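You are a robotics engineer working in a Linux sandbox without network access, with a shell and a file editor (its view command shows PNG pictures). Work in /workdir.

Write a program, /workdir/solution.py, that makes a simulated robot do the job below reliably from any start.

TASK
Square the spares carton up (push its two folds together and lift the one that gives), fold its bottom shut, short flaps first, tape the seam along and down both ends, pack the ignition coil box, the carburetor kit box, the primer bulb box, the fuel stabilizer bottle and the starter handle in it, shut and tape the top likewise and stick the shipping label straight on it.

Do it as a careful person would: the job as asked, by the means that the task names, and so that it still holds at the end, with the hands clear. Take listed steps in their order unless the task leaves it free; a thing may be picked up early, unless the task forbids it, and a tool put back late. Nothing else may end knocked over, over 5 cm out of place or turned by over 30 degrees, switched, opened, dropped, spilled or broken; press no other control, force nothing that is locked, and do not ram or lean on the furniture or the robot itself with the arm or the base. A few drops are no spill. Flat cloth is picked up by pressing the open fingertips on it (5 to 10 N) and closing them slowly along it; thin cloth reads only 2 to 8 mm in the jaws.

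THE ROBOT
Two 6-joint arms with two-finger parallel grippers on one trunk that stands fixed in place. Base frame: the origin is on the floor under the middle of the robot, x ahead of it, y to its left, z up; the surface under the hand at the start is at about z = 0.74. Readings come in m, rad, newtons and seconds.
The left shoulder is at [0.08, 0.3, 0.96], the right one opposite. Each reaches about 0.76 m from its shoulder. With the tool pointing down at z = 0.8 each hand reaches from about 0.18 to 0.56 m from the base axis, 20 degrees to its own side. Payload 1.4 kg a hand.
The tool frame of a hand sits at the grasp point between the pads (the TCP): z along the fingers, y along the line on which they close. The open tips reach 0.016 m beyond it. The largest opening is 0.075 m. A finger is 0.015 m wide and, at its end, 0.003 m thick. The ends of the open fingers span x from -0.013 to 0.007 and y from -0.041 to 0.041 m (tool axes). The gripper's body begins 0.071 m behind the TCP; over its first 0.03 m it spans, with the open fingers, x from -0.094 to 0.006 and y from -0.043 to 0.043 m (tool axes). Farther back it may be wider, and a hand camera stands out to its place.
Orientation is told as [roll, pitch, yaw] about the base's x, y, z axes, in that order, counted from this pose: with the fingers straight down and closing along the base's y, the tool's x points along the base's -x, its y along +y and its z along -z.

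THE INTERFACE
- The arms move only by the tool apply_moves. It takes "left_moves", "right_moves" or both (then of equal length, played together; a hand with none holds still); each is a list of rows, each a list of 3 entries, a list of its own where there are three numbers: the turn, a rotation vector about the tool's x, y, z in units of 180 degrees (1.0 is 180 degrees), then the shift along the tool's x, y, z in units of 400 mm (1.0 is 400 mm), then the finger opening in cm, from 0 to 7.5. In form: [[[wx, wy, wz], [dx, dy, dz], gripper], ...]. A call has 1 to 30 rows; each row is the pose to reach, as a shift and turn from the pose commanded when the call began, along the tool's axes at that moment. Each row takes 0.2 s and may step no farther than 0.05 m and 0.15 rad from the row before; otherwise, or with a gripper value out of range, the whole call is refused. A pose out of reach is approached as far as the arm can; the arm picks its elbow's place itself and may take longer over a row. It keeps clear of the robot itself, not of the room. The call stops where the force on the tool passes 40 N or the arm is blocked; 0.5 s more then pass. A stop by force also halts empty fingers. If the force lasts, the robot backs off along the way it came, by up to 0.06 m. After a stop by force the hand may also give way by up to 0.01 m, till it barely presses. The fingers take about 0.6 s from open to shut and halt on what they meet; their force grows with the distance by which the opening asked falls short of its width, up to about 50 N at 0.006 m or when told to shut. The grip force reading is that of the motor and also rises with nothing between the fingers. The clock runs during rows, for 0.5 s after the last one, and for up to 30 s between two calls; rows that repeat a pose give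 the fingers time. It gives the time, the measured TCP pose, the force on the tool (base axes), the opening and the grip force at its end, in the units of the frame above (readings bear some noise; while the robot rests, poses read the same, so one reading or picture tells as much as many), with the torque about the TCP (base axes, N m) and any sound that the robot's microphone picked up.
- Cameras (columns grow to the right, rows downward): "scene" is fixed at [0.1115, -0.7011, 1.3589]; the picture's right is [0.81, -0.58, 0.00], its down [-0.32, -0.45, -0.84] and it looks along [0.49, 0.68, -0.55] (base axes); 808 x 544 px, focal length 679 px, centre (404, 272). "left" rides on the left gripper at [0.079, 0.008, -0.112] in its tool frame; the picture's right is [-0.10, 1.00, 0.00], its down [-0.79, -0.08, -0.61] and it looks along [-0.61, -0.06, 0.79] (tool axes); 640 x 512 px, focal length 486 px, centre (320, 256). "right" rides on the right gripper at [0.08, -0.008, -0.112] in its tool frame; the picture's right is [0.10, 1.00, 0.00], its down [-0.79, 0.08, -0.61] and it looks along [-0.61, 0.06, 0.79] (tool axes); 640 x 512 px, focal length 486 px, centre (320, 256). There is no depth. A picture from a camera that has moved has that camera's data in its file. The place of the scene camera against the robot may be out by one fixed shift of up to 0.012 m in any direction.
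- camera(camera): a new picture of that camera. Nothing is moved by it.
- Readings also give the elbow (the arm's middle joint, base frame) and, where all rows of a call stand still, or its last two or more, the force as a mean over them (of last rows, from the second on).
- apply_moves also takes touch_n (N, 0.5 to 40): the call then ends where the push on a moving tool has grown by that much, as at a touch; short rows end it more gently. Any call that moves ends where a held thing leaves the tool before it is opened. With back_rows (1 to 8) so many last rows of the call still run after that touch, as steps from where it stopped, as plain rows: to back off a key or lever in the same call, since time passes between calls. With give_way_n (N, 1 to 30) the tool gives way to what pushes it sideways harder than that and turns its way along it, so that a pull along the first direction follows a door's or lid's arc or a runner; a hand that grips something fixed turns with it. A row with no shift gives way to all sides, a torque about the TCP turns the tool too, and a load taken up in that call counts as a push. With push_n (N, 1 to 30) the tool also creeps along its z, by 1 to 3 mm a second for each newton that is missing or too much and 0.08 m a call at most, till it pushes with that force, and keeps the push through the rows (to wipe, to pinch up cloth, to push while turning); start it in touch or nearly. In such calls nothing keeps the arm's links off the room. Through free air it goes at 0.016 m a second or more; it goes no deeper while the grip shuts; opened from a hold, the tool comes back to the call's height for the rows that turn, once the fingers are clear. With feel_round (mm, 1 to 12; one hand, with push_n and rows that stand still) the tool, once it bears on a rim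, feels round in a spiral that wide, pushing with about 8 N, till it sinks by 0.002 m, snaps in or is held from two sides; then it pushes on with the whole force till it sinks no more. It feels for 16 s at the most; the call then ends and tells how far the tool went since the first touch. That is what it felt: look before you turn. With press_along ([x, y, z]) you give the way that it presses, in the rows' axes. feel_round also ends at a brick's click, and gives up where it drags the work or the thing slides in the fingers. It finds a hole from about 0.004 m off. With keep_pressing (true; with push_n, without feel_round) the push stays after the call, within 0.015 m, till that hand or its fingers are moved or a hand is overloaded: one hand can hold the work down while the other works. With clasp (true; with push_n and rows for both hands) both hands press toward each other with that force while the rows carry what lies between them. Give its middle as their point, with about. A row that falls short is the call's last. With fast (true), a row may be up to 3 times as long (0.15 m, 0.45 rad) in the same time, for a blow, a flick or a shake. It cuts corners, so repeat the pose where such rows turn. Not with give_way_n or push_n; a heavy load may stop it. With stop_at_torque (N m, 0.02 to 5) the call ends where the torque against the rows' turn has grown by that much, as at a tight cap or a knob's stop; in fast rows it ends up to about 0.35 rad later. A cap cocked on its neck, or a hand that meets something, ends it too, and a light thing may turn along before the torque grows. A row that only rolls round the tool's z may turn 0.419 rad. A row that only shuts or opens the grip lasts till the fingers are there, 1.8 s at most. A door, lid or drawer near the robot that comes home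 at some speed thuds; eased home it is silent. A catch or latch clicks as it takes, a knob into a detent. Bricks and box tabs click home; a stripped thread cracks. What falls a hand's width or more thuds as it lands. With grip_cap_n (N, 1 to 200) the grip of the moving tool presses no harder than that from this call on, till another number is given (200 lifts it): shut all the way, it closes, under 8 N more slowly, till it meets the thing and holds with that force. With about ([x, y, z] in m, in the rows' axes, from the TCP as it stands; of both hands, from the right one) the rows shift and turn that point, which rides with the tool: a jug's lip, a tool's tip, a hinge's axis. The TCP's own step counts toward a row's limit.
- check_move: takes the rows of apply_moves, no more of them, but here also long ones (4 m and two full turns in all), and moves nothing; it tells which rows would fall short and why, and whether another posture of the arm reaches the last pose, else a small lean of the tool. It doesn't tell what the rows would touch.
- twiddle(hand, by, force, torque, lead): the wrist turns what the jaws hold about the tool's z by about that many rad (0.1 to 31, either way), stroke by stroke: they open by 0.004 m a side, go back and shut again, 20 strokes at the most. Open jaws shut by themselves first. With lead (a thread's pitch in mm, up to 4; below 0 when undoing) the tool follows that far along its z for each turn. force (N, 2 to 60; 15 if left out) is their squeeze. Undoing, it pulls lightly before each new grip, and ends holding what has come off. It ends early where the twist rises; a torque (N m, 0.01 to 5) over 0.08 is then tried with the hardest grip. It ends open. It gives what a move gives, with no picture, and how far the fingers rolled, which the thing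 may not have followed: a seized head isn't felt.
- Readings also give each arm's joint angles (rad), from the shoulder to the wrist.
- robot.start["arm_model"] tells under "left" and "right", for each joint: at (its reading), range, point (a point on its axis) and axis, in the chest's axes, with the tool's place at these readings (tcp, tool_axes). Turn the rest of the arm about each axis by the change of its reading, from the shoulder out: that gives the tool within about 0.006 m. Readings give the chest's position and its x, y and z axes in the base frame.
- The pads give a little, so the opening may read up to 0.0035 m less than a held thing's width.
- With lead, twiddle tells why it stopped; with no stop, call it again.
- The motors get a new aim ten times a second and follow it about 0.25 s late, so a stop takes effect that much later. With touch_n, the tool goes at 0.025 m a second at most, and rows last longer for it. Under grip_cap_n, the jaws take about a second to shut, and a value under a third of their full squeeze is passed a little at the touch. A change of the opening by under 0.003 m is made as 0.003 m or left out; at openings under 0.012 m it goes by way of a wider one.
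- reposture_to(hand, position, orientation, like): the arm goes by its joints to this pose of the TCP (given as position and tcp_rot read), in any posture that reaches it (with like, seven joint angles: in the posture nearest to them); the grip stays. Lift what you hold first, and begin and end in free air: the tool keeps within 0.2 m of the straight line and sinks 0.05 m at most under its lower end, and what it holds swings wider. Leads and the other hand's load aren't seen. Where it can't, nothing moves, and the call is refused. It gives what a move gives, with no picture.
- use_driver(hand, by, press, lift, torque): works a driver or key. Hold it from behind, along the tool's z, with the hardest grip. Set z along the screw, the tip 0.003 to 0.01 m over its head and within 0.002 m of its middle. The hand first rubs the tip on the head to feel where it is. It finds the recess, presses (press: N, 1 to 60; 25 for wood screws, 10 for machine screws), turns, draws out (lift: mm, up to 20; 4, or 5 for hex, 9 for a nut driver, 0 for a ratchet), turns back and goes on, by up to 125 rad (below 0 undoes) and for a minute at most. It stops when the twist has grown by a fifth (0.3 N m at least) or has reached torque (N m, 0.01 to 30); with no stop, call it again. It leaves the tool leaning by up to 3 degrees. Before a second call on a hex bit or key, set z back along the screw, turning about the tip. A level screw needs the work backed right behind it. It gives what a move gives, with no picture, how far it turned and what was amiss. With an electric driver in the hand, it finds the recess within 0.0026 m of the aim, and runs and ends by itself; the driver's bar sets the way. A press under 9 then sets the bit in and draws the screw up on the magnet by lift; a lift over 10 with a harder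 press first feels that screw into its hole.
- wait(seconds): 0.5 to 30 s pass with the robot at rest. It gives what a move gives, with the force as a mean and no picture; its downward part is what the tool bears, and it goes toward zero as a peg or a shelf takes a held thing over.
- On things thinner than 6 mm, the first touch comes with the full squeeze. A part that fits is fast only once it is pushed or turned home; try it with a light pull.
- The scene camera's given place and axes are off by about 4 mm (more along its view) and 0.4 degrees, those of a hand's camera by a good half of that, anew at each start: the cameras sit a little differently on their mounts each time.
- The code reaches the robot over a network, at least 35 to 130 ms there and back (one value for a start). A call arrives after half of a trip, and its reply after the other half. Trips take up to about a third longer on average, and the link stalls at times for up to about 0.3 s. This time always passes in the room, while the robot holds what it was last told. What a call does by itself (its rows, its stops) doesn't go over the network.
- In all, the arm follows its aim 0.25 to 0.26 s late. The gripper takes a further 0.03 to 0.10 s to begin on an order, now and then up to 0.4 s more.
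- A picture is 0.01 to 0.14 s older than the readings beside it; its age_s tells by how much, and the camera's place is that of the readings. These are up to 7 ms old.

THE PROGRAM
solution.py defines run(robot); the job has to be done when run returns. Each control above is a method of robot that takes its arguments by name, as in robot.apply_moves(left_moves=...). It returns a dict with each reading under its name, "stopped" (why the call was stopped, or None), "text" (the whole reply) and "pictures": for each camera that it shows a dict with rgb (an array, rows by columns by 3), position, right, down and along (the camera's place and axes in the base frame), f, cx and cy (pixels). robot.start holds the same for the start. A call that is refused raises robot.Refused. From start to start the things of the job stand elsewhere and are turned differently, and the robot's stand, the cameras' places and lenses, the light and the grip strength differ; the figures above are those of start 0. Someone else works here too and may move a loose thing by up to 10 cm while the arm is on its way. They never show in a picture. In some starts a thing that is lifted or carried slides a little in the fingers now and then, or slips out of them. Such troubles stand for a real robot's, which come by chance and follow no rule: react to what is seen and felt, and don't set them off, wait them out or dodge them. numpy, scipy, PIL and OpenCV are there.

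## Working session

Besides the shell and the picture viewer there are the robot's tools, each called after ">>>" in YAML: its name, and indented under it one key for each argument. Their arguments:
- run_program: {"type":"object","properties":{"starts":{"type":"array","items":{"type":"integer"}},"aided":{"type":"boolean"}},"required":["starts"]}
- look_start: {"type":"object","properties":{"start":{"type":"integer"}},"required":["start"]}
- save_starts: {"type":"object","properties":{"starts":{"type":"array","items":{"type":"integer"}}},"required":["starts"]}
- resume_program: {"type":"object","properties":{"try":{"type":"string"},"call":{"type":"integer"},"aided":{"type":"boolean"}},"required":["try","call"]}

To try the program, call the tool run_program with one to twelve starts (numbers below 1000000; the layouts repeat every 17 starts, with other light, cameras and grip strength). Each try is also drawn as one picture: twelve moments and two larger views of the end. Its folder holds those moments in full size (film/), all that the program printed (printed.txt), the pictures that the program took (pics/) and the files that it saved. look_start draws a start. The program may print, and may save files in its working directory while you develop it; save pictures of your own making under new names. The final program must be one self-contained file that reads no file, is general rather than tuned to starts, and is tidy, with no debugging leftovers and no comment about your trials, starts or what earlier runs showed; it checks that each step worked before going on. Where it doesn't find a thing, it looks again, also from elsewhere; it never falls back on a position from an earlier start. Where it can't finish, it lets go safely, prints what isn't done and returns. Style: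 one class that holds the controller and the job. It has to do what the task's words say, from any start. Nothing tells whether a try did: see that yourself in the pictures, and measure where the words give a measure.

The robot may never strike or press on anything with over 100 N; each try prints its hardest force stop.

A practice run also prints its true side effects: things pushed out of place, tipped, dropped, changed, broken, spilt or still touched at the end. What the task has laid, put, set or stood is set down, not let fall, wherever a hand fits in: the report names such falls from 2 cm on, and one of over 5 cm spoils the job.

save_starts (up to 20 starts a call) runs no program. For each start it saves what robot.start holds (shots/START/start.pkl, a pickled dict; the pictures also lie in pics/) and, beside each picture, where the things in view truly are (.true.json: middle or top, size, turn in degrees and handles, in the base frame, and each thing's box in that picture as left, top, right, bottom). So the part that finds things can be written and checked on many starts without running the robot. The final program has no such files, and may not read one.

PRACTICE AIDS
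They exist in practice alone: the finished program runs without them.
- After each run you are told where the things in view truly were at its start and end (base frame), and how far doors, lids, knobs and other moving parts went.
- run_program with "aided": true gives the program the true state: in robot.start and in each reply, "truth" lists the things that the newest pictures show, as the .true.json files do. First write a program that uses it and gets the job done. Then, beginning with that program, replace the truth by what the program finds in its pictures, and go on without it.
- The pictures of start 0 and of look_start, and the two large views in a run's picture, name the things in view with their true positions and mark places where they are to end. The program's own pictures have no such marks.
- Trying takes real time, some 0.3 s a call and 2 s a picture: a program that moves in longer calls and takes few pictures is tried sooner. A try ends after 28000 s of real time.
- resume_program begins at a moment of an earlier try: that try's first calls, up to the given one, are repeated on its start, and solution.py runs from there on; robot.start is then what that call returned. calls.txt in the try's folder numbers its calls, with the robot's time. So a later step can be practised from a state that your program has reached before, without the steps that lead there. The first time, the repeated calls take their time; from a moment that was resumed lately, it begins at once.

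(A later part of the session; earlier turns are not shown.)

```bash
cd /workdir; cat src/d_move.py src/i_pack.py
```

```text
class Packer:
    """The controller of both arms, and the job."""

    def __init__(self, robot):
        self.robot, self.reading = robot, robot.start
        chest, chest_axes = np.array(self.reading["chest position"]), np.array(self.reading["chest axes"])
        self.arm = {h: make_arm(self.reading["arm_model"][h], chest, chest_axes) for h in HANDS}
        self.hand = {h: SimpleNamespace(grip=7.5) for h in HANDS}
        self.turns, self.random, self.failures = tool_turns(), np.random.default_rng(0), 0
        self.things, self.carton, self.maybe, self.scene_error, self.tints = {}, None, [], np.zeros(6), {}
        self.table = self.across = self.slanted = None
        self.heard, self.runs, self.empty_grip = "", 0, 0.0
        self.fallen, self.homes, self.sealed = None, {}, set()
        for h in HANDS:
            (p, R), (eye, axes) = self.read_pose(h), camera_pose(self.reading["pictures"][h])
            self.arm[h].mount = (eye - p) @ R, R.T @ axes
            self.hold(h)
            self.resync(h)

    # ------------------------------------------------------------ where the arms are

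    def angles(self, h):
        return np.array(self.reading[h + "_joint angles"])[JOINTS]

    def commanded(self, h):
        """The pose that the motors are aiming at, from the torques that they give."""
        arm, q = self.arm[h], self.angles(h)
        p, _, P, A = forward(arm, q)
        torques = joint_torques(P, A, p, self.reading[h + "_ft_force"]) + A @ self.reading[h + "_wrist_torque"]
        p, R, _, _ = forward(arm, q - torques / STIFFNESS)
        return p[0], R[0]

    def read_pose(self, h):
        turned = Rotation.from_euler("xyz", self.reading[h + "_tcp_rot"]).as_matrix()
        return np.array(self.reading[h + "_position"]), turned @ DOWN

    def load_torques(self, h, q, push):
        """The torques about the joints of what the hand carries and of the answer to its push."""
        hand = self.hand[h]
        p, R, P, A = forward(self.arm[h], q)
        return joint_torques(P, A, p + R @ hand.middle, -hand.weight * UP) - joint_torques(P, A, p + R @ hand.contact, push)

    def posture(self, h):
        """The joint angles as they truly are."""
        arm, q = self.arm[h], self.angles(h)
        return q + arm.error[:6] + FLEX * (own_weight(arm, q) + self.load_torques(h, q, self.hand[h].push))[0]

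    def pose_at(self, h, q):
        p, R, _, _ = forward(self.arm[h], q)
        return p[0] + self.arm[h].error[6:9], R[0]

    def pose(self, h):
        return self.pose_at(h, self.posture(h))

    def aim(self, h):
        return self.pose_at(h, self.hand[h].q)

    def point(self, h):
        """Where the point that the hand works with is."""
        p, R = self.pose(h)
        return p + R @ self.hand[h].contact

    def felt(self, h):
        """The force with which the hand pushes, from how far it has stayed behind its aim."""
        hand = self.hand[h]
        p, R, P, A = forward(self.arm[h], hand.q)
        levers = np.cross(A[0], p + R @ hand.contact - P[0]) / (STIFFNESS * FRICTION)[:, None]
        return hand.push + np.linalg.lstsq(levers, (hand.q - self.posture(h)) / FRICTION, rcond=None)[0]

    def solve(self, h, p, R):
        return inverse(self.arm[h], p - self.arm[h].error[6:9], R)

    def resync(self, h):
        hand = self.hand[h]
        hand.push, hand.lag, hand.trim = ZERO, np.zeros(6), np.zeros(6)
        hand.q, hand.command = self.posture(h), self.read_pose(h)

    def hold(self, h, name=None, grasp=None):
        """Notes what a hand holds, and how."""
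        hand = self.hand[h]
        hand.load, hand.grasp, hand.weight, hand.middle, hand.contact, hand.held = name, grasp, 0.0, ZERO, TIP, np.zeros((0, 4))
        if name in WARES:
            ware, (place, axes) = WARES[name], grasp
            hand.weight, hand.middle = ware.weight, (ware.middle - place) @ axes
            hand.contact = (ROLLER - place) @ axes if name == "tape gun" else TIP
            hand.held = np.c_[(ware.balls[:, :3] - place) @ axes, ware.balls[:, 3]]

    def held_thing(self, h, grasp=None):
        (p, R), (place, axes) = self.pose(h), grasp or self.hand[h].grasp
        return make_thing(p - R @ axes.T @ place, R @ axes.T)

    def check_holds(self):
        """Notes what has left a hand as lying on the table below it."""
        for h, hand in self.hand.items():
            if hand.load in WARES and self.reading[h + "_width"] < WARES[hand.load].width - 0.012:
                name, thing = hand.load, self.held_thing(h)
                self.things[name], self.fallen = lying(name, thing.origin, about(UP, heading(thing.axes[:, 0]))), (name, h)
                self.hold(h)
                raise RuntimeError(f"the {name} has slipped out of the {h} hand")
            if hand.load == "label" and self.reading[h + "_grasp_force"] < 1.12 * self.empty_grip:
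                self.hold(h)
                raise RuntimeError("the label isn't between the fingers")

    # ------------------------------------------------------------ moving

    def play(self, rows, **options):
        """Runs {hand: (postures, grips, pushes)}, with aims that make up for load, friction and the arms' errors."""
        aims, lags = {}, {}
        for h, (q, grip, push) in rows.items():
            arm, hand = self.arm[h], self.hand[h]
            load, lags[h] = self.load_torques(h, q, push), [hand.lag]
            for step in np.diff(q, axis=0, prepend=[hand.q]):
                lags[h].append(np.clip(lags[h][-1] + step / 0.002, -1, 1))
            motors = (q - arm.error[:6] - FLEX * (own_weight(arm, q) + load) - load / STIFFNESS
                      + FRICTION * lags[h][1:] + hand.trim)
            p, R, _, _ = forward(arm, np.clip(motors, arm.range[:, 0] + 0.01, arm.range[:, 1] - 0.01))
            aims[h] = np.r_[[hand.command[0]], p], np.r_[[hand.command[1]], R]
        shifts = {h: np.diff(p, axis=0) for h, (p, _) in aims.items()}
        turns = {h: rotvec_of(R[:-1].transpose(0, 2, 1) @ R[1:]) for h, (_, R) in aims.items()}
        parts = np.max([np.maximum(norm(shifts[h]) / 0.048, norm(turns[h]) / 0.145) for h in rows], 0).astype(int) + 1
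        index, share = np.repeat(np.arange(len(parts)), parts), np.concatenate([np.arange(1, n + 1) / n for n in parts])
        aims = {h: (p[index] + shifts[h][index] * share[:, None], R[index] @ turn(turns[h][index] * share[:, None]))
                for h, (p, R) in aims.items()}
        first = 0
        while first < len(index):
            steps = {}
            for h, (p, R) in aims.items():
                p0, R0 = self.hand[h].command
                steps[h] = rotvec_of(R0.T @ R[first:first + 30]) / np.pi, (p[first:first + 30] - p0) @ R0 / 0.4
            wide = np.flatnonzero(np.max([norm(w) for w, _ in steps.values()], 0) > 0.9)
            count = wide[0] if len(wide) else min(30, len(index) - first)
            self.reading = self.robot.apply_moves(**options, **{
                h + "_moves": [[w[k].tolist(), d[k].tolist(), float(rows[h][1][index[first + k]])] for k in range(count)]
                for h, (w, d) in steps.items()})
            self.heard += " ".join(re.findall("heard: .*", self.reading["text"]))
            short = re.search(r"out of reach.*?row (\d+)", self.reading["text"])
            first += int(short[1]) if short else count
            for h, (q, grip, push) in rows.items():
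                hand, k = self.hand[h], index[first - 1]
                hand.q, hand.grip, hand.push, hand.lag = q[k], grip[k], push[k], lags[h][k + 1]
                hand.command = aims[h][0][first - 1], aims[h][1][first - 1]
            reset = [h for h in HANDS if self.reading["stopped"] or f"{h} hand out of reach" in self.reading["text"]]
            for h in reset:
                self.resync(h)
            self.check_holds()
            if reset:
                return False
        return True

    def move(self, ways, speed=0.12, hold=0, strict=True, **options):
        """Moves along straight lines through {hand: [(p, R, grip, push), ...]}; what is left out or None stays."""
        last = {h: (*self.aim(h), self.hand[h].grip, self.hand[h].push) for h in ways}
        rows = {h: [] for h in ways}
        for i in range(max(len(way) for way in ways.values())):
            ends = {}
            for h, way in ways.items():
                given = (*way[min(i, len(way) - 1)], None, None, None)
                ends[h] = [old if new is None else new for old, new in zip(last[h], given)]
            turns = {h: rotvec_of(last[h][1].T @ ends[h][1]) for h in ways}
            count = 1 + int(max(max(norm(ends[h][0] - last[h][0]) / (0.2 * speed), norm(turns[h]) / min(0.12, 2 * speed),
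                                    norm(ends[h][3] - last[h][3]) / 2.5) for h in ways))
            for h, share in product(ways, np.arange(1, count + 1) / count):
                (p0, R0, _, f0), (p1, _, grip, f1) = last[h], ends[h]
                rows[h].append((p0 + (p1 - p0) * share, R0 @ turn(turns[h] * share), grip, f0 + (f1 - f0) * share))
            last = ends
        for h in ways:
            p, R, grip, push = (np.array(part) for part in zip(*rows[h] + rows[h][-1:] * hold))
            q, margin = self.solve(h, p, R)
            if margin.min() < min(-0.04, margin[0] - 0.02):
                raise RuntimeError(f"the {h} hand can't reach where it has to go")
            rows[h] = q, grip, push
        if not self.play(rows, **options) and strict:
            raise RuntimeError(self.reading["stopped"] or "a hand fell short of its way")

    def settle(self, *hands, within=0.0012):
        """Trims the aims till the hands have come to rest where they should."""
        for _ in range(3):
            rows = {}
            for h in hands:
                hand, (p, R) = self.hand[h], self.aim(h)
                if norm(self.point(h) - p - R @ hand.contact) > within:
                    miss = hand.q - self.posture(h)
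                    hand.trim = hand.trim + np.where(np.abs(miss) > 0.0015, miss, 0)
                    rows[h] = np.array([hand.q] * 2), [hand.grip] * 2, np.array([hand.push] * 2)
            if not rows or not self.play(rows):
                return

    def nudge(self, h, shift=ZERO, grip=None, push=None, **options):
        self.move({h: [(self.aim(h)[0] + shift, None, grip, push)]}, **options)

    def wait(self, seconds):
        self.reading = self.robot.wait(seconds=seconds)

    # ------------------------------------------------------------ keeping clear

    def obstacles(self, *without):
        things = {name: moved(SHAPES[name], thing.origin, thing.axes) for name, thing in self.things.items()}
        things["carton"] = panels(self.carton) if self.carton else []
        return FURNITURE + [box for name, boxes in things.items() if name not in without for box in boxes]

    def balls(self, h, q=None, grip=None):
        hand = self.hand[h]
        carried = np.r_[hand_balls(SIDE[h], hand.grip if grip is None else grip), hand.held]
        return arm_balls(self.arm[h], hand.q if q is None else q, carried)

    @staticmethod
    def gaps(balls, boxes, other=None):
        """How far each ball (n, m) is from the boxes and from the other arm's balls."""
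        centres, radii = balls
        low, high = centres.min((0, 1)) - 0.09, centres.max((0, 1)) + 0.09
        near = [b for b in boxes if (np.abs(b[0] - (low + high) / 2) < (high - low) / 2 + np.abs(b[1]) @ b[2]).all()]
        gap = box_distance(centres, near).min(-1) if near else np.full(centres.shape[:2], 0.1)
        if other is not None:
            there, sizes = other[0][0], other[1]
            square = (centres ** 2).sum(-1)[..., None] - 2 * centres @ there.T + (there ** 2).sum(-1)
            gap = np.minimum(gap, (np.sqrt(np.maximum(square, 0)) - sizes).min(-1) - 0.008)
        hand = centres[:, :-ARM_BALLS]
        columns = np.hypot(hand[..., 0] - COLUMN[0], np.abs(hand[..., 1]) - COLUMN[1]) - 0.075
        gap[:, :-ARM_BALLS] = np.minimum(gap[:, :-ARM_BALLS], columns + np.maximum(hand[..., 2] - 1.05, 0))
        return gap - radii

    def ease(self, h, p, R, grip, boxes, touched=(), other=None):
        """Rates tool poses: 1 and more is at ease, under 0 is out of reach or in the way of something.

        The fingertips may touch the boxes named so, and the rest of the hand needs less room the nearer it is to them."""
        q, margin = self.solve(h, p, R)
        rating = (margin - 0.02) / 0.12
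        for chunk in np.array_split(np.flatnonzero(rating > 0), 1 + (rating > 0).sum() // 200):
            if len(chunk):
                balls = self.balls(h, q[chunk], grip)
                away = norm(balls[0][0][:, None] - balls[0][0][:4]).min(1)
                need = np.minimum(0.002 + 0.2 * away, 0.015)
                room = np.minimum(self.gaps(balls, boxes, other) / np.maximum(need, 0.006),
                                  np.where(away > 0, (self.gaps(balls, touched) + 0.001) / need, 9))
                rating[chunk] = np.minimum(rating[chunk], room.min(1))
        return rating

    def best(self, h, stages, costs, grip=0):
        """The best candidate and its worth. A stage: the candidates' poses, the boxes to avoid and to touch, other balls."""
        rating, costs = np.full(len(costs), 1.3), costs + 0.15 * min(self.failures, 4) * self.random.random(len(costs))
        for p, R, *_ in stages:
            rating = np.minimum(rating, (self.solve(h, p, R)[1] - 0.02) / 0.12)
        order = np.argsort(costs - rating)
        order = order[rating[order] > 0]
        found, worth = None, -np.inf
        for first in range(0, len(order), 150):
            keep = order[first:first + 150]
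            for p, R, *around in stages:
                keep = keep[(rating[keep] > 0) & (rating[keep] - costs[keep] > worth)]
                if len(keep):
                    rating[keep] = np.minimum(rating[keep], self.ease(h, p[keep], R[keep], grip, *around))
            for k in keep[rating[keep] > 0]:
                if rating[k] - costs[k] > worth:
                    found, worth = k, rating[k] - costs[k]
        return found, worth

    def share(self, options, stages_of):
        """The best of several options {hand: its part in a job}, with each hand's candidate, and its worth."""
        found, worth = None, -np.inf
        for option in options:
            alone = {h: self.best(h, *stages_of(option, h)) for h in option}
            first = min(option, key=lambda h: alone[h][1])
            picks, least = {first: alone[first][0]}, alone[first][1]
            if least > worth and OTHER[first] in option:
                k, (stages, costs) = picks[first], stages_of(option, OTHER[first])
                others = [self.balls(first, self.solve(first, p[k], R[k])[0], 0) for p, R, *_ in stages_of(option, first)[0]]
                picks[OTHER[first]], second = self.best(OTHER[first], [(*s, other) for s, other in zip(stages, others)], costs)
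                least = min(least, second)
            if least > worth:
                found, worth = (option, picks), least
        return found, worth

    def route(self, h, goal, grip, without=()):
        """Postures that lead to the goal posture clear of everything, or None."""
        start, boxes, other = self.hand[h].q, self.obstacles(*without), self.balls(OTHER[h])
        grip, limits = max(grip, self.hand[h].grip), self.arm[h].range
        ends = self.balls(h, np.array([start, goal]), grip)
        end_gaps = self.gaps(ends, boxes, other)

        def line(a, b):
            return np.linspace(a, b, int(np.abs(b - a).max() / 0.04) + 2)[1:]

        def margins(q):
            return inverse(self.arm[h], *forward(self.arm[h], q)[:2])[1]

        def free(a, b):
            balls = self.balls(h, line(a, b), grip)
            need = np.min([gap - 0.002 + 0.15 * norm(balls[0] - at) for at, gap in zip(ends[0], end_gaps)], 0)
            clear = (self.gaps(balls, boxes, other) > np.minimum(need, 0.022)).all(1)
            return np.logical_and.accumulate(clear & (margins(line(a, b)) > min(0.08, least) - 0.01))

        def backed_off(q):
            p, R = self.pose_at(h, q)
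            shifts = [d * way for d in (0.04, 0.08, 0.15) for way in (UP, -R[:, 2], unit(UP - R[:, 2]))]
            near, margin = self.solve(h, p + np.array(shifts), np.array([R] * len(shifts)))
            return [[q]] + [[q, n] for n in near[margin > 0.02] if free(q, n)[-1]]

        def length(nodes):
            return np.abs(np.diff(nodes, axis=0) * vec(2, 2, 1.5, 1, 1, 0.8)).max(1).sum()

        def grow(tree, toward):
            branch = min(tree, key=lambda way: np.abs(way[-1] - toward).sum())
            steps = free(branch[-1], toward)
            if steps.any():
                tree.append(branch + [line(branch[-1], toward)[steps][-1]])
            return steps[-1]

        def search():
            trees = backed_off(start), backed_off(goal)
            for way in sorted((a + [b[-1]] + b[::-1] for a, b in product(*trees)), key=length):
                if all(free(a, b)[-1] for a, b in zip(way, way[1:])):
                    return way
            for i in range(400):
                a, b = trees[i % 2], trees[1 - i % 2]
                around = (a[-1][-1], (start + goal) / 2)[self.random.integers(2)] + vec(0, -0.15, -0.15, 0.15, 0, 0)
                grow(a, np.clip(self.random.normal(around, 0.45), limits[:, 0] + 0.05, limits[:, 1] - 0.05))
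                if grow(b, a[-1][-1]):
                    return trees[0][-1] + trees[1][-1][::-1]
            return None

        least = margins(np.array([start, goal])).min()
        if free(start, goal)[-1]:
            return line(start, goal)
        way, found = search(), []
        while way and len(way) > 1:
            skip = next((k for k in range(len(way) - 1, 1, -1) if free(way[0], way[k])[-1]), 1)
            found, way = found + list(line(way[0], way[skip])), way[skip:]
        return np.array(found) if found else None

    def travel(self, h, p, R, grip=None, without=()):
        """Takes a hand to a pose through free air."""
        hand = self.hand[h]
        grip = hand.grip if grip is None else grip
        goal, margin = self.solve(h, p, R)
        for _ in range(3):
            way = self.route(h, goal[0], grip, without) if margin[0] > -0.02 else None
            if way is None:
                break
            way = np.r_[[hand.q], way]
            places, axes, _, _ = forward(self.arm[h], way)
            steps = np.max([norm(np.diff(places, axis=0)) / 0.045, np.abs(np.diff(way, axis=0)).max(1) / 0.14,
                            norm(rotvec_of(axes[:-1].transpose(0, 2, 1) @ axes[1:])) / 0.135], 0)
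            run = np.r_[0, np.cumsum(steps + 1e-9)]
            at = np.r_[np.linspace(0, max(run[-1] - 0.4, 0), int(run[-1]) + 2)[1:], run[-1]]
            q = np.stack([np.interp(at, run, joint) for joint in way.T], 1)
            hand.trim = np.zeros(6)
            if self.play({h: (q, [grip] * len(q), np.zeros((len(q), 3)))}):
                return
        raise RuntimeError(f"the {h} hand found no free way")

    def reach(self, ways):
        """Takes the hands to the beginnings of their ways on the carton, in whichever order works."""
        for first in sorted(ways, key=lambda h: norm(self.aim(OTHER[h])[0] - ways[h][0][0]), reverse=True):
            if len(ways) > 1 and self.route(first, self.solve(first, *ways[first][0][:2])[0][0], ways[first][0][2]) is not None:
                break
        else:
            self.park(OTHER[first])
        for h in sorted(ways, key=lambda h: h != first):
            self.travel(h, *ways[h][0][:3])
        self.check_carton()

    def back_off(self, h):
        """Takes a hand's push off, and the hand a little way back from what it touches."""
        (p, R), ways = self.pose(h), unit(np.delete(CUBE, 13, 0))
        worth = ways @ unit(UP - R[:, 2] - unit(self.hand[h].push))
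        for distance in (0.01, 0.02, 0.04):
            q, margin = self.solve(h, p + distance * ways, np.array([R] * len(ways)))
            gaps = self.gaps(self.balls(h, q), self.obstacles(), self.balls(OTHER[h])).min(1)
            worth = worth + 40 * np.minimum(gaps, 0.015) + 20 * np.minimum(margin, 0)
        self.move({h: [(p, R, None, ZERO), (p + 0.04 * ways[worth.argmax()],)]}, speed=0.05, strict=False)

    def park(self, h):
        out = 35 * SIDE[h]
        self.travel(h, COLUMN * vec(1, SIDE[h], 1) + 0.25 * level(out) + 1.05 * UP, about(UP, out) @ about(Y, -25) @ DOWN)

    # ------------------------------------------------------------ packing

    def plan_stowing(self, name):
        axes, slot = about(UP, heading(seam(self.carton, 90)[1])), SPARES[name].slot
        goal = make_thing(self.carton.origin - (HEIGHT / 2 - 1.5 * CARD) * UP + axes @ slot, axes)
        return self.plan_move(name, goal, HEIGHT + 0.03 - slot[2], np.sign(slot[1]) * vec(0, 5, 10, 14))

    def packed(self, name):
        return box_distance(self.things[name].origin, [(self.carton.origin, self.carton.axes, vec(LENGTH, WIDTH, 1) / 2)])[0] < 0

    def pack(self, name):
        for tries in range(5):
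            if self.packed(name):
                return
            self.stand(TOP, self.across)
            plan = self.things[name].axes[2, 2] > 0.5 and self.plan_stowing(name)
            if plan and (plan.worth > 0.3 or tries):
                self.transfer(name, plan)
                self.trace("packed", plan.hand)  #D
                self.see_carton()
            else:
                self.bring(name, self.work_zone())
        raise RuntimeError(f"the {name} can't be put into the carton")

    # ------------------------------------------------------------ the label

    @staticmethod
    def label_pose(carton, pinch, angle, rise=0.0):
        """The tool pose in which the label's free end lies on its spot and the label rises from there at this angle."""
        top, along = seam(carton, 70)
        end, R = top + LABEL_ASIDE * np.cross(UP, along) + LABEL[1] / 2 * along, about(UP, heading(along) - 90) @ pinch
        return end + 0.99 * (LABEL[1] - PINCH) * (UP * sin(angle) - along * cos(angle)) + rise * UP - R @ TIP, R

    def plan_label(self, bearing):
        """How the right hand pinches the label so that it can also lay it on the carton when that has this bearing."""
        feeder, carton = self.things["label feeder"], standing(self.carton, origin=self.across.origin)
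        carton = shifted(carton, (0, 0, wrap(bearing - heading(carton.axes[:, 0]), 180)))
        tilt, flip = np.array(list(product((28, 35, 42, 49), (0, 180)))).T
        G = about(X, -90 - tilt) @ about(UP, flip)
        g = LABEL_END + PINCH * Y - G @ TIP
        boxes = self.obstacles("carton", "label feeder", *SPARES) + moved(SHAPES["label feeder"][:1], feeder.origin, feeder.axes)
        stages = [(feeder.origin + (g + shift) @ feeder.axes.T, feeder.axes @ G, boxes + panels(carton))
                  for shift in (ZERO, -0.035 * Y, PEEL)]
        stages += [(*self.label_pose(shifted(carton, (0, 0, twist)), G, *stage), boxes, panels(carton))
                   for stage, twist in product(((55, 0.03), (5,)), (-4, 4))]
        k, worth = self.best("right", stages, (tilt - 28) / 25, 0)
        print("   label plan", bearing, k, round(worth, 2))  #D
        return SimpleNamespace(worth=worth, place=carton, grasp=k is not None and (g[k], G[k]))

    def take_label(self, place, axes):
        """Pinches the label's end, coming level with it, and draws it off the feeder."""
        self.nudge("right", grip=0, hold=6, grip_cap_n=200)
        self.empty_grip = self.reading["right_grasp_force"]
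        self.approach("right", "label feeder", (place - 0.035 * Y, axes), 3.0)
        feeder = self.things["label feeder"]
        self.move({"right": [gripping(feeder, (place - 0.025 * Y, axes))]}, speed=0.04)
        self.settle("right")
        self.move({"right": [gripping(feeder, (place, axes))]}, speed=0.04)
        self.nudge("right", grip=0, hold=5, grip_cap_n=200)
        print("   label grip", self.reading["right_width"], self.reading["right_grasp_force"], self.empty_grip)  #D
        self.hold("right", "label", (place, axes))
        self.nudge("right", feeder.axes @ PEEL, speed=0.05)
        hanging = np.array([(x, r * cos(42), -r * sin(42)) for x in (-0.025, 0.025) for r in (0.04, 0.07, 0.1)])
        self.hand["right"].held = np.c_[hanging @ axes + TIP, np.full(6, 0.015)]

    def lay_label(self):
        """Lands the label's free end, lowers it taut, and lets go while the left hand holds it down."""
        (top, along), pinch = seam(self.carton, 70), self.hand["right"].grasp[1]
        across, steep = np.cross(UP, along), 14 - np.degrees(np.arcsin(pinch[2, 2]))
        spots, boxes = touching(top + LABEL_ASIDE * across, UP, self.turns), self.obstacles("carton")
        low = arm_balls(self.arm["right"], self.solve("right", *self.label_pose(self.carton, pinch, 5))[0], hand_balls(-1, 0))
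        k, _ = self.best("left", [(spots + x * along + z * UP, self.turns, boxes, panels(self.carton), other)
                                  for x, z, other in ((0.035, 0, low), (0.035, 0.03, low), (-0.05, 0, None))],
                         1 + self.turns[:, :, 2] @ unit(UP + 0.5 * along))
        if k is None:
            raise RuntimeError("the left hand can't press the label on")
        self.travel("right", *self.label_pose(self.carton, pinch, steep, 0.03))
        self.check_carton()
        self.settle("right")
        self.move({"right": [self.label_pose(self.carton, pinch, angle) for angle in np.linspace(steep, 5, 6)]}, speed=0.04)
        self.hold("right")
        self.travel("left", spots[k] + 0.035 * along + 0.03 * UP, self.turns[k], 0)
        self.move({"left": [(spots[k] + 0.035 * along,), (None, None, None, -6 * UP)]}, speed=0.05)
        self.nudge("right", grip=1.0, hold=2)
        self.nudge("right", -0.04 * along, speed=0.04)
        self.nudge("right", 0.05 * (UP - along))
        self.park("right")
        way = [(None, None, None, ZERO), (self.aim("left")[0] + 0.008 * UP,)]
        for i, x in enumerate(np.linspace(0.047, -0.047, 6)):
            for y in (-0.025, 0, 0.025)[::1 - 2 * (i % 2)]:
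                p = spots[k] + x * along + y * across
                way += [(p + gap * UP, None, None, -push * UP) for gap, push in (
                    (0.008, 0), (0, 2.4), (0, 4.8), (0, 4.8), (0, 2.4), (0.008, 0))]
        self.move({"left": way}, speed=0.14)
        self.nudge("left", 0.04 * UP)
        self.trace("labelled", "left")  #D

    def label(self):
        if not self.hand["right"].load:
            plan = max(map(self.plan_label, (80, 70, 60, 50)), key=lambda plan: min(plan.worth, 0.8))
            if not plan.grasp:
                raise RuntimeError("the label is out of reach")
            self.stand(TOP, plan.place)
            self.park("left")
            self.take_label(*plan.grasp)
        self.lay_label()

    def check_label(self):
        """Looks whether the label lies straight on the top."""
        self.see_carton()
        top, along = seam(self.carton, 70)
        guess = make_thing(top + LABEL_ASIDE * np.cross(UP, along), about(UP, heading(along) - 90))
        pictures = [picture for h in HANDS for picture in self.view(h, top, 0.3, facing=UP)]
        change, share, seen = fit(lambda trial: [(moved([(ZERO, *LABEL_BOX[1:])], **vars(shifted(guess, trial))), "white")],
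                                  ZERO, POSE_SPREAD, pictures, FAR, FURNITURE)
        print("   label seen", change, round(share, 2), seen, self.T.get("shipping label", {}).get("yaw"))  #D
        if share < 0.5 or abs(change[2]) > 8:
            raise RuntimeError("the label doesn't lie straight on the carton")
```

```bash
cd /workdir; cat src/f_arrange.py; sed -n '/MARK squaring/,/MARK folding the bottom.s short/p' runs/075_start21/log.txt | cut -c1-230
```

```text
    # ------------------------------------------------------------ handling things

    def take(self, h, name, grasp):
        """Grips a thing from above and lifts it."""
        ware = WARES[name]
        self.approach(h, name, (grasp[0] + 0.065 * UP, grasp[1]), min(7.5, 100 * ware.width + 2.5))
        p, R = gripping(self.things[name], grasp)
        self.move({h: [(p + 0.024 * UP, R)]}, speed=0.08)
        self.settle(h, within=0.002)
        self.move({h: [(p,)]}, speed=0.04, hold=1)
        self.settle(h, within=0.002)
        self.nudge(h, grip=0, hold=5, grip_cap_n=ware.squeeze)
        print("   grip", name[:7], self.reading[h + "_width"], self.reading[h + "_grasp_force"])  #D
        if not -0.006 < self.reading[h + "_width"] - ware.width < 0.004:
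            self.nudge(h, grip=min(7.5, 100 * self.reading[h + "_width"] + 2.5), hold=3)
            raise RuntimeError(f"the {name} wasn't gripped as it should be")
        self.homes.setdefault(name, self.things.pop(name))
        self.hold(h, name, grasp)
        self.nudge(h, 0.01 * UP, speed=0.03)
        self.nudge(h, 0.05 * UP, speed=0.08)
        self.see_held(h)  #D

    def put(self, h, goal, rise=0.06):
        """Sets what a hand holds down from above."""
        hand, name = self.hand[h], self.hand[h].load
        self.travel(h, *gripping(altered(goal, origin=goal.origin + rise * UP), hand.grasp))
        self.see_held(h)  #D
        if rise > 0.06:
            self.check_carton()
        p, R = gripping(goal, hand.grasp)
        for height, speed in ((rise, 0.08), (0.02, 0.08)):
            self.move({h: [(p + height * UP, R)]}, speed=speed)
            self.settle(h, within=0.002)
        self.move({h: [(p + 0.004 * UP,)]}, speed=0.04)
        hand.weight = 0.0
        self.move({h: [(p, R, None, -0.5 * UP)]}, speed=0.03, hold=1)
        self.rep(h)  #D
        self.hold(h)
        del self.homes[name]
        self.things[name] = lying(name, goal.origin, about(UP, heading(goal.axes[:, 0])), lowest(moved(SHAPES[name], goal.origin, goal.axes)))
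        self.nudge(h, grip=100 * WARES[name].width + 0.9, push=ZERO, hold=3)
        self.move({h: [(p + 0.03 * UP,)]}, speed=0.05)
        self.move({h: [(p + rise * UP,)]})

    def plan_move(self, name, goal, rise=0.06, leans=(0,)):
        """Which hand takes a spare to the goal, with which grasp, and how it lands there; None if neither can."""
        spare, thing, plans = SPARES[name], self.things[name], []
        way, end, tilt, ahead, lean, pitch = np.array(list(product(
            (0, 180), (0, 180), (-40, -30, -20, -15, -10, -5, 0, 10, 20, 30, 40), np.unique(np.linspace(*spare.stretch, 5)),
            leans, (0, 7, -7) if len(leans) > 1 else (0,)))).T
        G = about(UP, way) @ about(Y, -tilt) @ about(X, 180)
        g = np.outer(ahead, X) + max(0.005, spare.size[2] - 0.019) * UP - G @ TIP
        A = goal.axes @ about(X, lean) @ about(Y, pitch) @ about(UP, end)
        o = goal.origin + np.outer(np.abs(A[:, 2, :2]) @ spare.size[:2] / 2, UP)
        boxes, table = self.obstacles(name)[1:], FURNITURE[:1]
        take, put = (thing.origin + g @ thing.axes.T, thing.axes @ G), (o + np.einsum("nij,nj->ni", A, g), A @ G)
        costs = 8 * abs(ahead - np.mean(spare.stretch)) + abs(lean) / 100 + abs(tilt) / 300 + abs(pitch) / 50
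        for h in HANDS:
            slack = 0.01 * level(heading(thing.origin - COLUMN * vec(1, SIDE[h], 1)))
            stages = [(p + shift, R, boxes, table) for (p, R), shifts in (
                (put, (ZERO, rise / 3 * UP, rise * UP)), (take, (ZERO, 0.065 * UP + slack))) for shift in shifts]
            k, worth = self.best(h, stages, costs, 100 * spare.width + 0.5)
            if k is not None:
                plans.append(SimpleNamespace(hand=h, grasp=(g[k], G[k]), goal=make_thing(o[k], A[k]), rise=rise, worth=worth))
                print("   move plan", name[:7], h, way[k], end[k], tilt[k], ahead[k], lean[k], pitch[k], round(worth, 2))  #D
        return max(plans, key=lambda plan: plan.worth, default=None)

    def transfer(self, name, plan):
        self.park(OTHER[plan.hand])
        self.take(plan.hand, name, plan.grasp)
        self.put(plan.hand, plan.goal, plan.rise)

    # ------------------------------------------------------------ making room

    def on_table(self, points):
        """How far inside the table's edge points lie."""
        centre, axes, half = self.table
        return (half - np.abs((points - centre) @ axes))[..., :2].min(-1)

    def fixtures(self):
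        """The things on the table that mustn't be pushed."""
        return self.obstacles("carton", *SPARES)[len(FURNITURE):]

    def choose_places(self):
        """Where the carton is to stand: across the robot for most work, and slanted for the long flaps and the tape."""
        def worth(place, usual):
            room = min(box_distance(place.origin, self.fixtures()).min() - 0.175, self.on_table(place.origin) - 0.09, 0)
            return 3 * room - norm(place.origin[:2] - usual)

        def taping_worth(place):
            p, R = zip(*gun_poses(GUN_GRASP, place), *gun_poses(GUN_GRASP, altered(place, origin=place.origin - FLAP * UP)))
            ease = self.ease("right", np.array(p), np.array(R), 2.2, self.obstacles("carton", "tape gun", *SPARES)).min()
            return worth(place, (0.42, -0.02)) + 0.08 * min(ease, 0.6) - abs(heading(place.axes[:, 0]) - 150) / 1000

        places = [standing(make_carton(vec(x, y, 0), about(UP, 90)))
                  for x, y in product(np.arange(0.37, 0.46, 0.01), np.arange(-0.06, 0.09, 0.02))]
        self.across = max(places, key=lambda place: worth(place, (0.39, 0)))
        self.hold("right", "tape gun", GUN_GRASP)
        self.slanted = max((shifted(place, (0, 0, twist)) for place, twist in product(places, (48, 54, 60))), key=taping_worth)
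        self.hold("right")
        print("   places", self.across.origin, self.slanted.origin, heading(self.slanted.axes[:, 0]))  #D

    def work_zone(self):
        """Where no spare should lie: round the places of the carton, and behind them."""
        return [(self.across.origin + 0.2 * X, np.eye(3), vec(0.2, 0.15, 1))] + [
            box for place in (self.across, self.slanted) for box in disc(place.origin, 0.19, 1)]

    def plan_drag(self, name, thing, half, changes, costs):
        """The best way to slide a thing of this half size by one of the changes (x, y, turn), as the changes along it."""
        grid = np.array(list(product(*[np.linspace(-size, size, int(size / 0.015) + 2) for size in half[:2]], [0])))
        grid, shares = grid @ about(UP, heading(thing.axes[:, 0])).T, np.linspace(0, 1, 13)[:, None]
        detours = np.r_[[ZERO], np.random.default_rng(0).normal(0, vec(0.05, 0.05, 15 * changes[:, 2].any()), (40, 3))]
        loose = self.obstacles(name, "tape gun", "label feeder", "leaflet")[len(FURNITURE):]
        found, least = None, np.inf
        for k in np.argsort(costs):
            if costs[k] < least:
                paths = shares * changes[k] + (1 - np.abs(2 * shares - 1)) * detours[:, None]
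                middles = (thing.origin + paths) * vec(1, 1, 0) + (TABLE + 0.008) * UP
                points = middles[:, :, None] + (grid @ about(UP, -paths[..., 2].ravel())).reshape(*paths.shape[:2], -1, 3)
                hard = box_distance(points, self.fixtures()).min((2, 3))
                totals = (costs[k] + norm(detours / vec(0.3, 0.3, 150)) + 0.4 * (box_distance(points, loose).min((1, 2)) < 0.008).sum(1)
                          + 200 * np.maximum(np.minimum(hard[0, 0] - 0.002 + 0.05 * shares.T, 0.02) - hard, 0).max(1)
                          + 100 * np.maximum(0.05 - self.on_table(middles)[:, 4:].min(1), 0))
                if totals.min() < least:
                    found, least = paths[totals.argmin()], totals.min()
        print("   drag plan", name[:7], found[6], found[-1], round(least, 2))  #D
        return found

    def plan_press(self, name, thing, path, options, above=0.05):
        """The tool poses in which the hands press on a thing along its path, or None. An option is {hand: spot from its middle}."""
        flat, boxes = name == "carton", self.obstacles(name)
        body = panels(thing) if flat else moved(SHAPES[name], thing.origin, thing.axes)
        top, turns = vec(*thing.origin[:2], TABLE + (2.5 * CARD if flat else SPARES[name].size[2])), self.turns[self.turns[:, 2, 2] < -0.4]

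        def poses(spot, change, R, rise=0.0):
            return touching(top + vec(*change[:2], rise) + about(UP, change[2]) @ spot, UP, R), R

        def stages_of(option, h):
            stages = []
            for change, rise in [(path[0], above), (path[-1], above)] + [(change, 0) for change in path[::3]]:
                spin = about(UP, change[2])
                stages.append((*poses(option[h], change, turns, rise), boxes, moved(body, top - spin @ top + vec(*change[:2], 0), spin)))
            return stages, 1 + turns[:, 2, 2]

        found, worth = self.share(options, stages_of)
        print("   press", name[:7], found and {h: turns[k][:, 2].round(1) for h, k in found[1].items()}, round(worth, 2))  #D
        return found and {h: [poses(found[0][h], change, turns[k]) for change in path] for h, k in found[1].items()}

    def drag(self, ways, rise):
        """Slides a thing over the table by pressing the fingertips on it; tells whether they have stayed on it."""
        self.move({h: [(way[0][0] + 0.01 * UP, way[0][1])] for h, way in ways.items()}, speed=0.06)
        self.settle(*ways, within=0.002)
        self.move({h: [way[0], (None, None, None, -7 * UP)] for h, way in ways.items()}, speed=0.04, hold=2)
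        self.rep(*ways)  #D
        self.move({h: [(*b, None, 7 * (0.3 * unit(b[0] - a[0]) - UP)) for a, b in zip(way, way[1:])] for h, way in ways.items()},
                  speed=0.05, hold=1, strict=False)
        self.rep(*ways)  #D
        stayed = all(self.pose(h)[0][2] > way[-1][0][2] - 0.014 for h, way in ways.items())
        self.move({h: [(*self.pose(h), None, ZERO), (self.pose(h)[0] + rise * UP,)] for h in ways}, speed=0.06)
        return stayed

    def drag_spare(self, name, path):
        old = self.things[name]
        ways = self.plan_press(name, old, path, [{h: -0.004 * unit(path[1])} for h in HANDS])
        if not ways:
            raise RuntimeError(f"the {name} is out of reach")
        (h, way), = ways.items()
        self.park(OTHER[h])
        self.approach(h, name, ((way[0][0] + 0.05 * UP - old.origin) @ old.axes, old.axes.T @ way[0][1]), 0)
        stayed = self.drag({h: [(p + self.things[name].origin - old.origin, R) for p, R in way]}, 0.05)
        self.things[name] = shifted(old, path[-1 if stayed else 2])
        self.see(name, h)

    def topple(self, name):
        """Pushes a spare that stands on a narrow side over, so that it lies flat."""
        thing, boxes = self.things[name], self.obstacles(name)
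        body = moved(SHAPES[name], thing.origin, thing.axes)
        top, middle = max(((c[2] + np.abs(R[2]) @ half, c) for c, R, half in body), key=lambda pair: pair[0])
        height, thickness = top - TABLE, SPARES[name].size[2]

        def poses(side, gap, R):
            normal = side * thing.axes[:, 2]
            return touching(vec(*middle[:2], top - 0.009) + (thickness / 2 + gap) * normal, normal, R), R

        def stages_of(option, h):
            landing = vec(*middle[:2], TABLE + 0.01) - option[h] * (thickness + height) / 2 * thing.axes[:, 2]
            return ([(*poses(option[h], 0.015, self.turns), boxes, body), (*poses(option[h], -0.6 * height, self.turns), boxes, ())],
                    2 + 2 * self.turns[:, 2, 2] + (box_distance(landing, boxes[1:]).min() < height / 2) + (option[h] < 0) / 5)

        found, _ = self.share([{h: side} for h in HANDS for side in (1, -1)], stages_of)
        if found is None:
            raise RuntimeError(f"the {name} can't be laid flat")
        (h, side), = found[0].items()
        R = self.turns[found[1][h]]
        self.park(OTHER[h])
        self.travel(h, *poses(side, 0.015, R), 0)
        self.settle(h, within=0.002)
        self.move({h: [poses(side, -0.6 * height, R)]}, speed=0.03)
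        self.back_off(h)
        self.things[name] = lying(name, middle - side * (thickness + height) / 2 * thing.axes[:, 2], np.eye(3))
        self.see(name, h)

    def free_spots(self, name, near, zone):
        """Handy places for a spare outside the zone, the best first: the place, its bearing from the arm and its cost."""
        side, reach, bearing = np.array(list(product((1, -1), np.arange(0.26, 0.57, 0.05), range(-60, 91, 7)))).T
        spots = np.c_[COLUMN[0] + reach * cos(bearing), side * (COLUMN[1] + reach * sin(bearing)), np.full(len(side), TABLE)]
        room = np.minimum(box_distance(spots, self.obstacles(name)[1:]).min(1), self.on_table(spots) + 0.015)
        costs = (norm(spots - near) + 10 * np.maximum(0.09 - room, 0) + 3 * np.maximum(abs(reach - 0.37) - 0.06, 0)
                 + (box_distance(spots, zone).min(1) < 0.055) + 0.3 * (side < 0) + (norm(spots - near) < 0.03))
        free = [k for k in np.argsort(costs) if room[k] > 0.06]
        if not free:
            raise RuntimeError(f"there is no room for the {name}")
        return spots[free], (side * bearing)[free], costs[free]

    def bring(self, name, zone):
        """Moves a spare to a handy place outside the zone: carries it where it can be gripped, else drags it."""
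        thing = self.things[name]
        if thing.axes[2, 2] < 0.5:
            return self.topple(name)
        spots, bearings, costs = self.free_spots(name, thing.origin, zone)
        for (spot, bearing), twist in product(zip(spots[:8], bearings) if self.plan_move(name, thing) else [], (0, 45, -45)):
            plan = self.plan_move(name, make_thing(spot, about(UP, bearing + twist)))
            if plan and plan.worth > 0:
                return self.transfer(name, plan)
        return self.drag_spare(name, self.plan_drag(name, thing, SPARES[name].size / 2, (spots - thing.origin) * vec(1, 1, 0), 3 * costs))

    def plan_sliding(self, carton, patience, above):
        """The path on which the flat carton goes to where both hands get at its folds, and where the hands may press on it."""
        goals = np.array([(*carton.origin[:2], heading(carton.axes[:, 0])),
                          *product(np.arange(0.33, 0.46, 0.03), np.arange(-0.06, 0.13, 0.03), range(-125, -54, 10))])
        changes, costs = wrap(goals - goals[0]), np.abs(wrap(goals - vec(0.38, 0, -85))) @ vec(10, 6, 0.02)
        worths = [self.square_worth(shifted(carton, change)) for change in changes]
        path = self.plan_drag("carton", carton, FLAT, changes, costs - (norm(changes) == 0) / patience + np.interp(worths, (-3, 0, 0.6), (30, 2, 0)))
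        options = [{h: 0.09 * SIDE[h] * level(90 + twist - path[-1][2] / 2) for h in HANDS} for twist in (0, 25, -25)]
        if not path.any() or self.plan_press("carton", carton, path, options, above):
            return path, options
        return self.plan_drag("carton", carton, FLAT, changes[1:] * vec(1, 1, 0), costs[1:]), [{h: ZERO} for h in HANDS]

    def clear(self, zone):
        """Takes all spares out of a zone."""
        for _ in range(12):
            astray = [name for name in SPARES if box_distance(
                self.things[name].origin + SPARES[name].balls[:, :3] @ self.things[name].axes.T, zone).min() < SPARES[name].size[2] / 2]
            print("   astray", astray)  #D
            if not astray:
                return
            self.bring(min(astray, key=lambda name: norm(self.things[name].origin - COLUMN)), zone)
        raise RuntimeError("the work place couldn't be cleared")

    def arrange(self):
        """Clears the work place of spares, and slides the flat carton there."""
        for slides in range(5):
            flat, rise = opened(self.carton, 2.0), 0.04 + WIDTH * sin(self.carton.skew)
            path, options = self.plan_sliding(flat, 1 / (1 + slides), rise)
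            zone = [(c.origin, about(UP, heading(c.axes[:, 0])), FLAT + 0.01) for c in (shifted(flat, change) for change in path)]
            origin, axes, _ = zone[-1]
            self.clear(zone[2:] * bool(path.any()) + [(origin - 0.025 * axes[:, 0], axes, FLAT + vec(0.03, 0.01, 0)),
                                                      (origin - FLAT[0] * axes[:, 0], axes, vec(0.1, 0.07, 1))] + self.work_zone())
            if not path.any():
                return
            ways = self.plan_press("carton", flat, path, options, rise)
            if ways:
                self.reach({h: [(way[0][0] + rise * UP, way[0][1], 0)] for h, way in ways.items()})
                self.drag(ways, rise)
                self.carton, self.maybe = shifted(self.carton, path[-1]), [shifted(flat, path[-1]), self.carton]
                self.see_carton()
        raise RuntimeError("the flat carton couldn't be slid to the work place")
MARK squaring the carton up call 172 t 318.4 cpu 46
   carry [0.39 0.  ] -90 [ 0. -0. -1.] 0.47 (array([-1., -0., -0.]), {'left': ((210), (52), (0), (0)), 'right': ((156), (58), (180), (18))})
   find carton #185 0 -3 -0 mm -0.1 deg sk 95/84 0.89 174 | 49 -6 45 mm -1.8 deg sk 92/84 0.23 230
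   find leaflet #185 13 -11 mm -3.5 deg 0.33 123 | 40 -5 mm 1.3 deg 0.32 119
   carry [0.39 0.  ] -90 [ 0.  0. -1.] 0.47 (array([-1., -0., -0.]), {'left': ((210), (52), (0), (0)), 'right': ((156), (58), (180), (0))})
   find carton #198 3 -4 -1 mm -0.0 deg sk 95/85 0.93 313 | -48 -2 -46 mm 3.6 deg sk 92/85 0.44 167
   find leaflet #198 12 -13 mm -3.7 deg 0.37 105 | 41 -5 mm 1.6 deg 0.37 105
   plans [0.82, 0.81]
   sweep left -1 off 0.003 f 0.1 [ 0.4 -0.1 -0.7]
   sweep right -2 off 0.001 f 0.1 [-0.1  0.1  0.2]
   sweep left 18 off 0.002 f 3.3 [ 0.1 -3.  -1.6]
   sweep right 14 off 0.002 f 4.1 [-0.1  3.5 -2.7]
   sweep left 31 off 0.004 f 6.8 [ 0.7 -5.5 -3.9]
   sweep right 32 off 0.001 f 5.7 [-0.2  4.6 -3.3]
   sweep left 48 off 0.003 f 8.5 [ 0.3 -5.7 -6.4]
   sweep right 54 off 0.001 f 5.8 [-0.3  3.6 -4.6]
   sweep left 70 off 0.002 f 6.3 [ 0.1 -2.8 -5.6]
   sweep right 74 off 0.004 f 6.5 [-0.5  2.1 -6.1]
   sweep left 98 off 0.005 f 5.4 [-0.1 -0.1 -5.4]
   sweep right 101 off 0.005 f 3.8 [-1.2 -0.4 -3.8]
== bent #211 at [ 0.387 -0.002  0.864] x -93.4 z [-0. -0.  1.] skew 87 bot [? 0 2 0] top [-1 99 -1 103]
  #211 t=386.6 l pt [0.395 0.054 0.905] e [-3.6  3.5 -4.7] deg [0.8 0.6 0.1] F [0.3, -0.2, 5.4] w 0.0 30.4
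  #211 t=386.6 r pt [ 0.386 -0.056  0.902] e [ 3.  -3.9 -6.4] deg [-1.2 -0.5 -0.7] F [1.1, 0.9, 4.0] w 0.0 39.6
   find carton #218 -0 -3 -1 mm -0.1 deg sk 93/87 0.98 231 | -0 -3 -1 mm -0.1 deg sk 93/87 0.98 231
   plans [0.42, 0.42]
   sweep left 56 off 0.002 f 0.8 [-0.1  0.  -1. ]
   sweep right 56 off 0.002 f 1.2 [ 0.2  0.6 -1.1]
   sweep left 80 off 0.001 f 2.1 [ 0.  -0.4 -2. ]
   sweep right 78 off 0.003 f 2.4 [ 0.3  0.4 -2.3]
   sweep left 91 off 0.002 f 3.0 [ 0.2 -0.1 -3. ]
   sweep right 91 off 0.002 f 3.0 [ 0.4 -0.1 -3. ]
   sweep left 91 off 0.002 f 3.0 [ 0.2 -0.1 -3. ]
   sweep right 91 off 0.002 f 3.0 [ 0.4 -0.1 -3. ]
   sweep left 113 off 0.003 f 3.4 [ 0.1  0.6 -3.4]
   sweep right 110 off 0.002 f 3.8 [ 0.3 -1.1 -3.7]
   sweep left 139 off 0.002 f 2.9 [ 0.1  1.9 -2.2]
   sweep right 129 off 0.002 f 4.4 [ 0.1 -2.4 -3.7]
   sweep left 155 off 0.001 f 3.0 [ 0.4  2.7 -1.2]
   sweep right 151 off 0.002 f 4.1 [-0.1 -3.6 -2.1]
== bent #230 at [ 0.389 -0.002  0.864] x -93.4 z [0. 0. 1.] skew 87 bot [? 0 ? 0] top [? 147 -1 156]
  #230 t=410.4 l pt [0.375 0.075 0.864] e [-0.7  0.4 -0.1] deg [-0.1  0.5  0.4] F [-0.1, -4.4, 2.8] w 0.0 30.4
  #230 t=410.4 r pt [ 0.36  -0.084  0.866] e [-1.7 -0.4 -0.5] deg [-0.5  0.1 -0.1] F [-1.8, 1.2, 1.6] w 0.0 40.0
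   find carton #237 1 -2 -1 mm -0.0 deg sk 92/87 0.95 276 | 1 -2 -1 mm -0.0 deg sk 92/87 0.95 275
MARK folding the bottom's short flaps call 237 t 428.5 cpu 55
```

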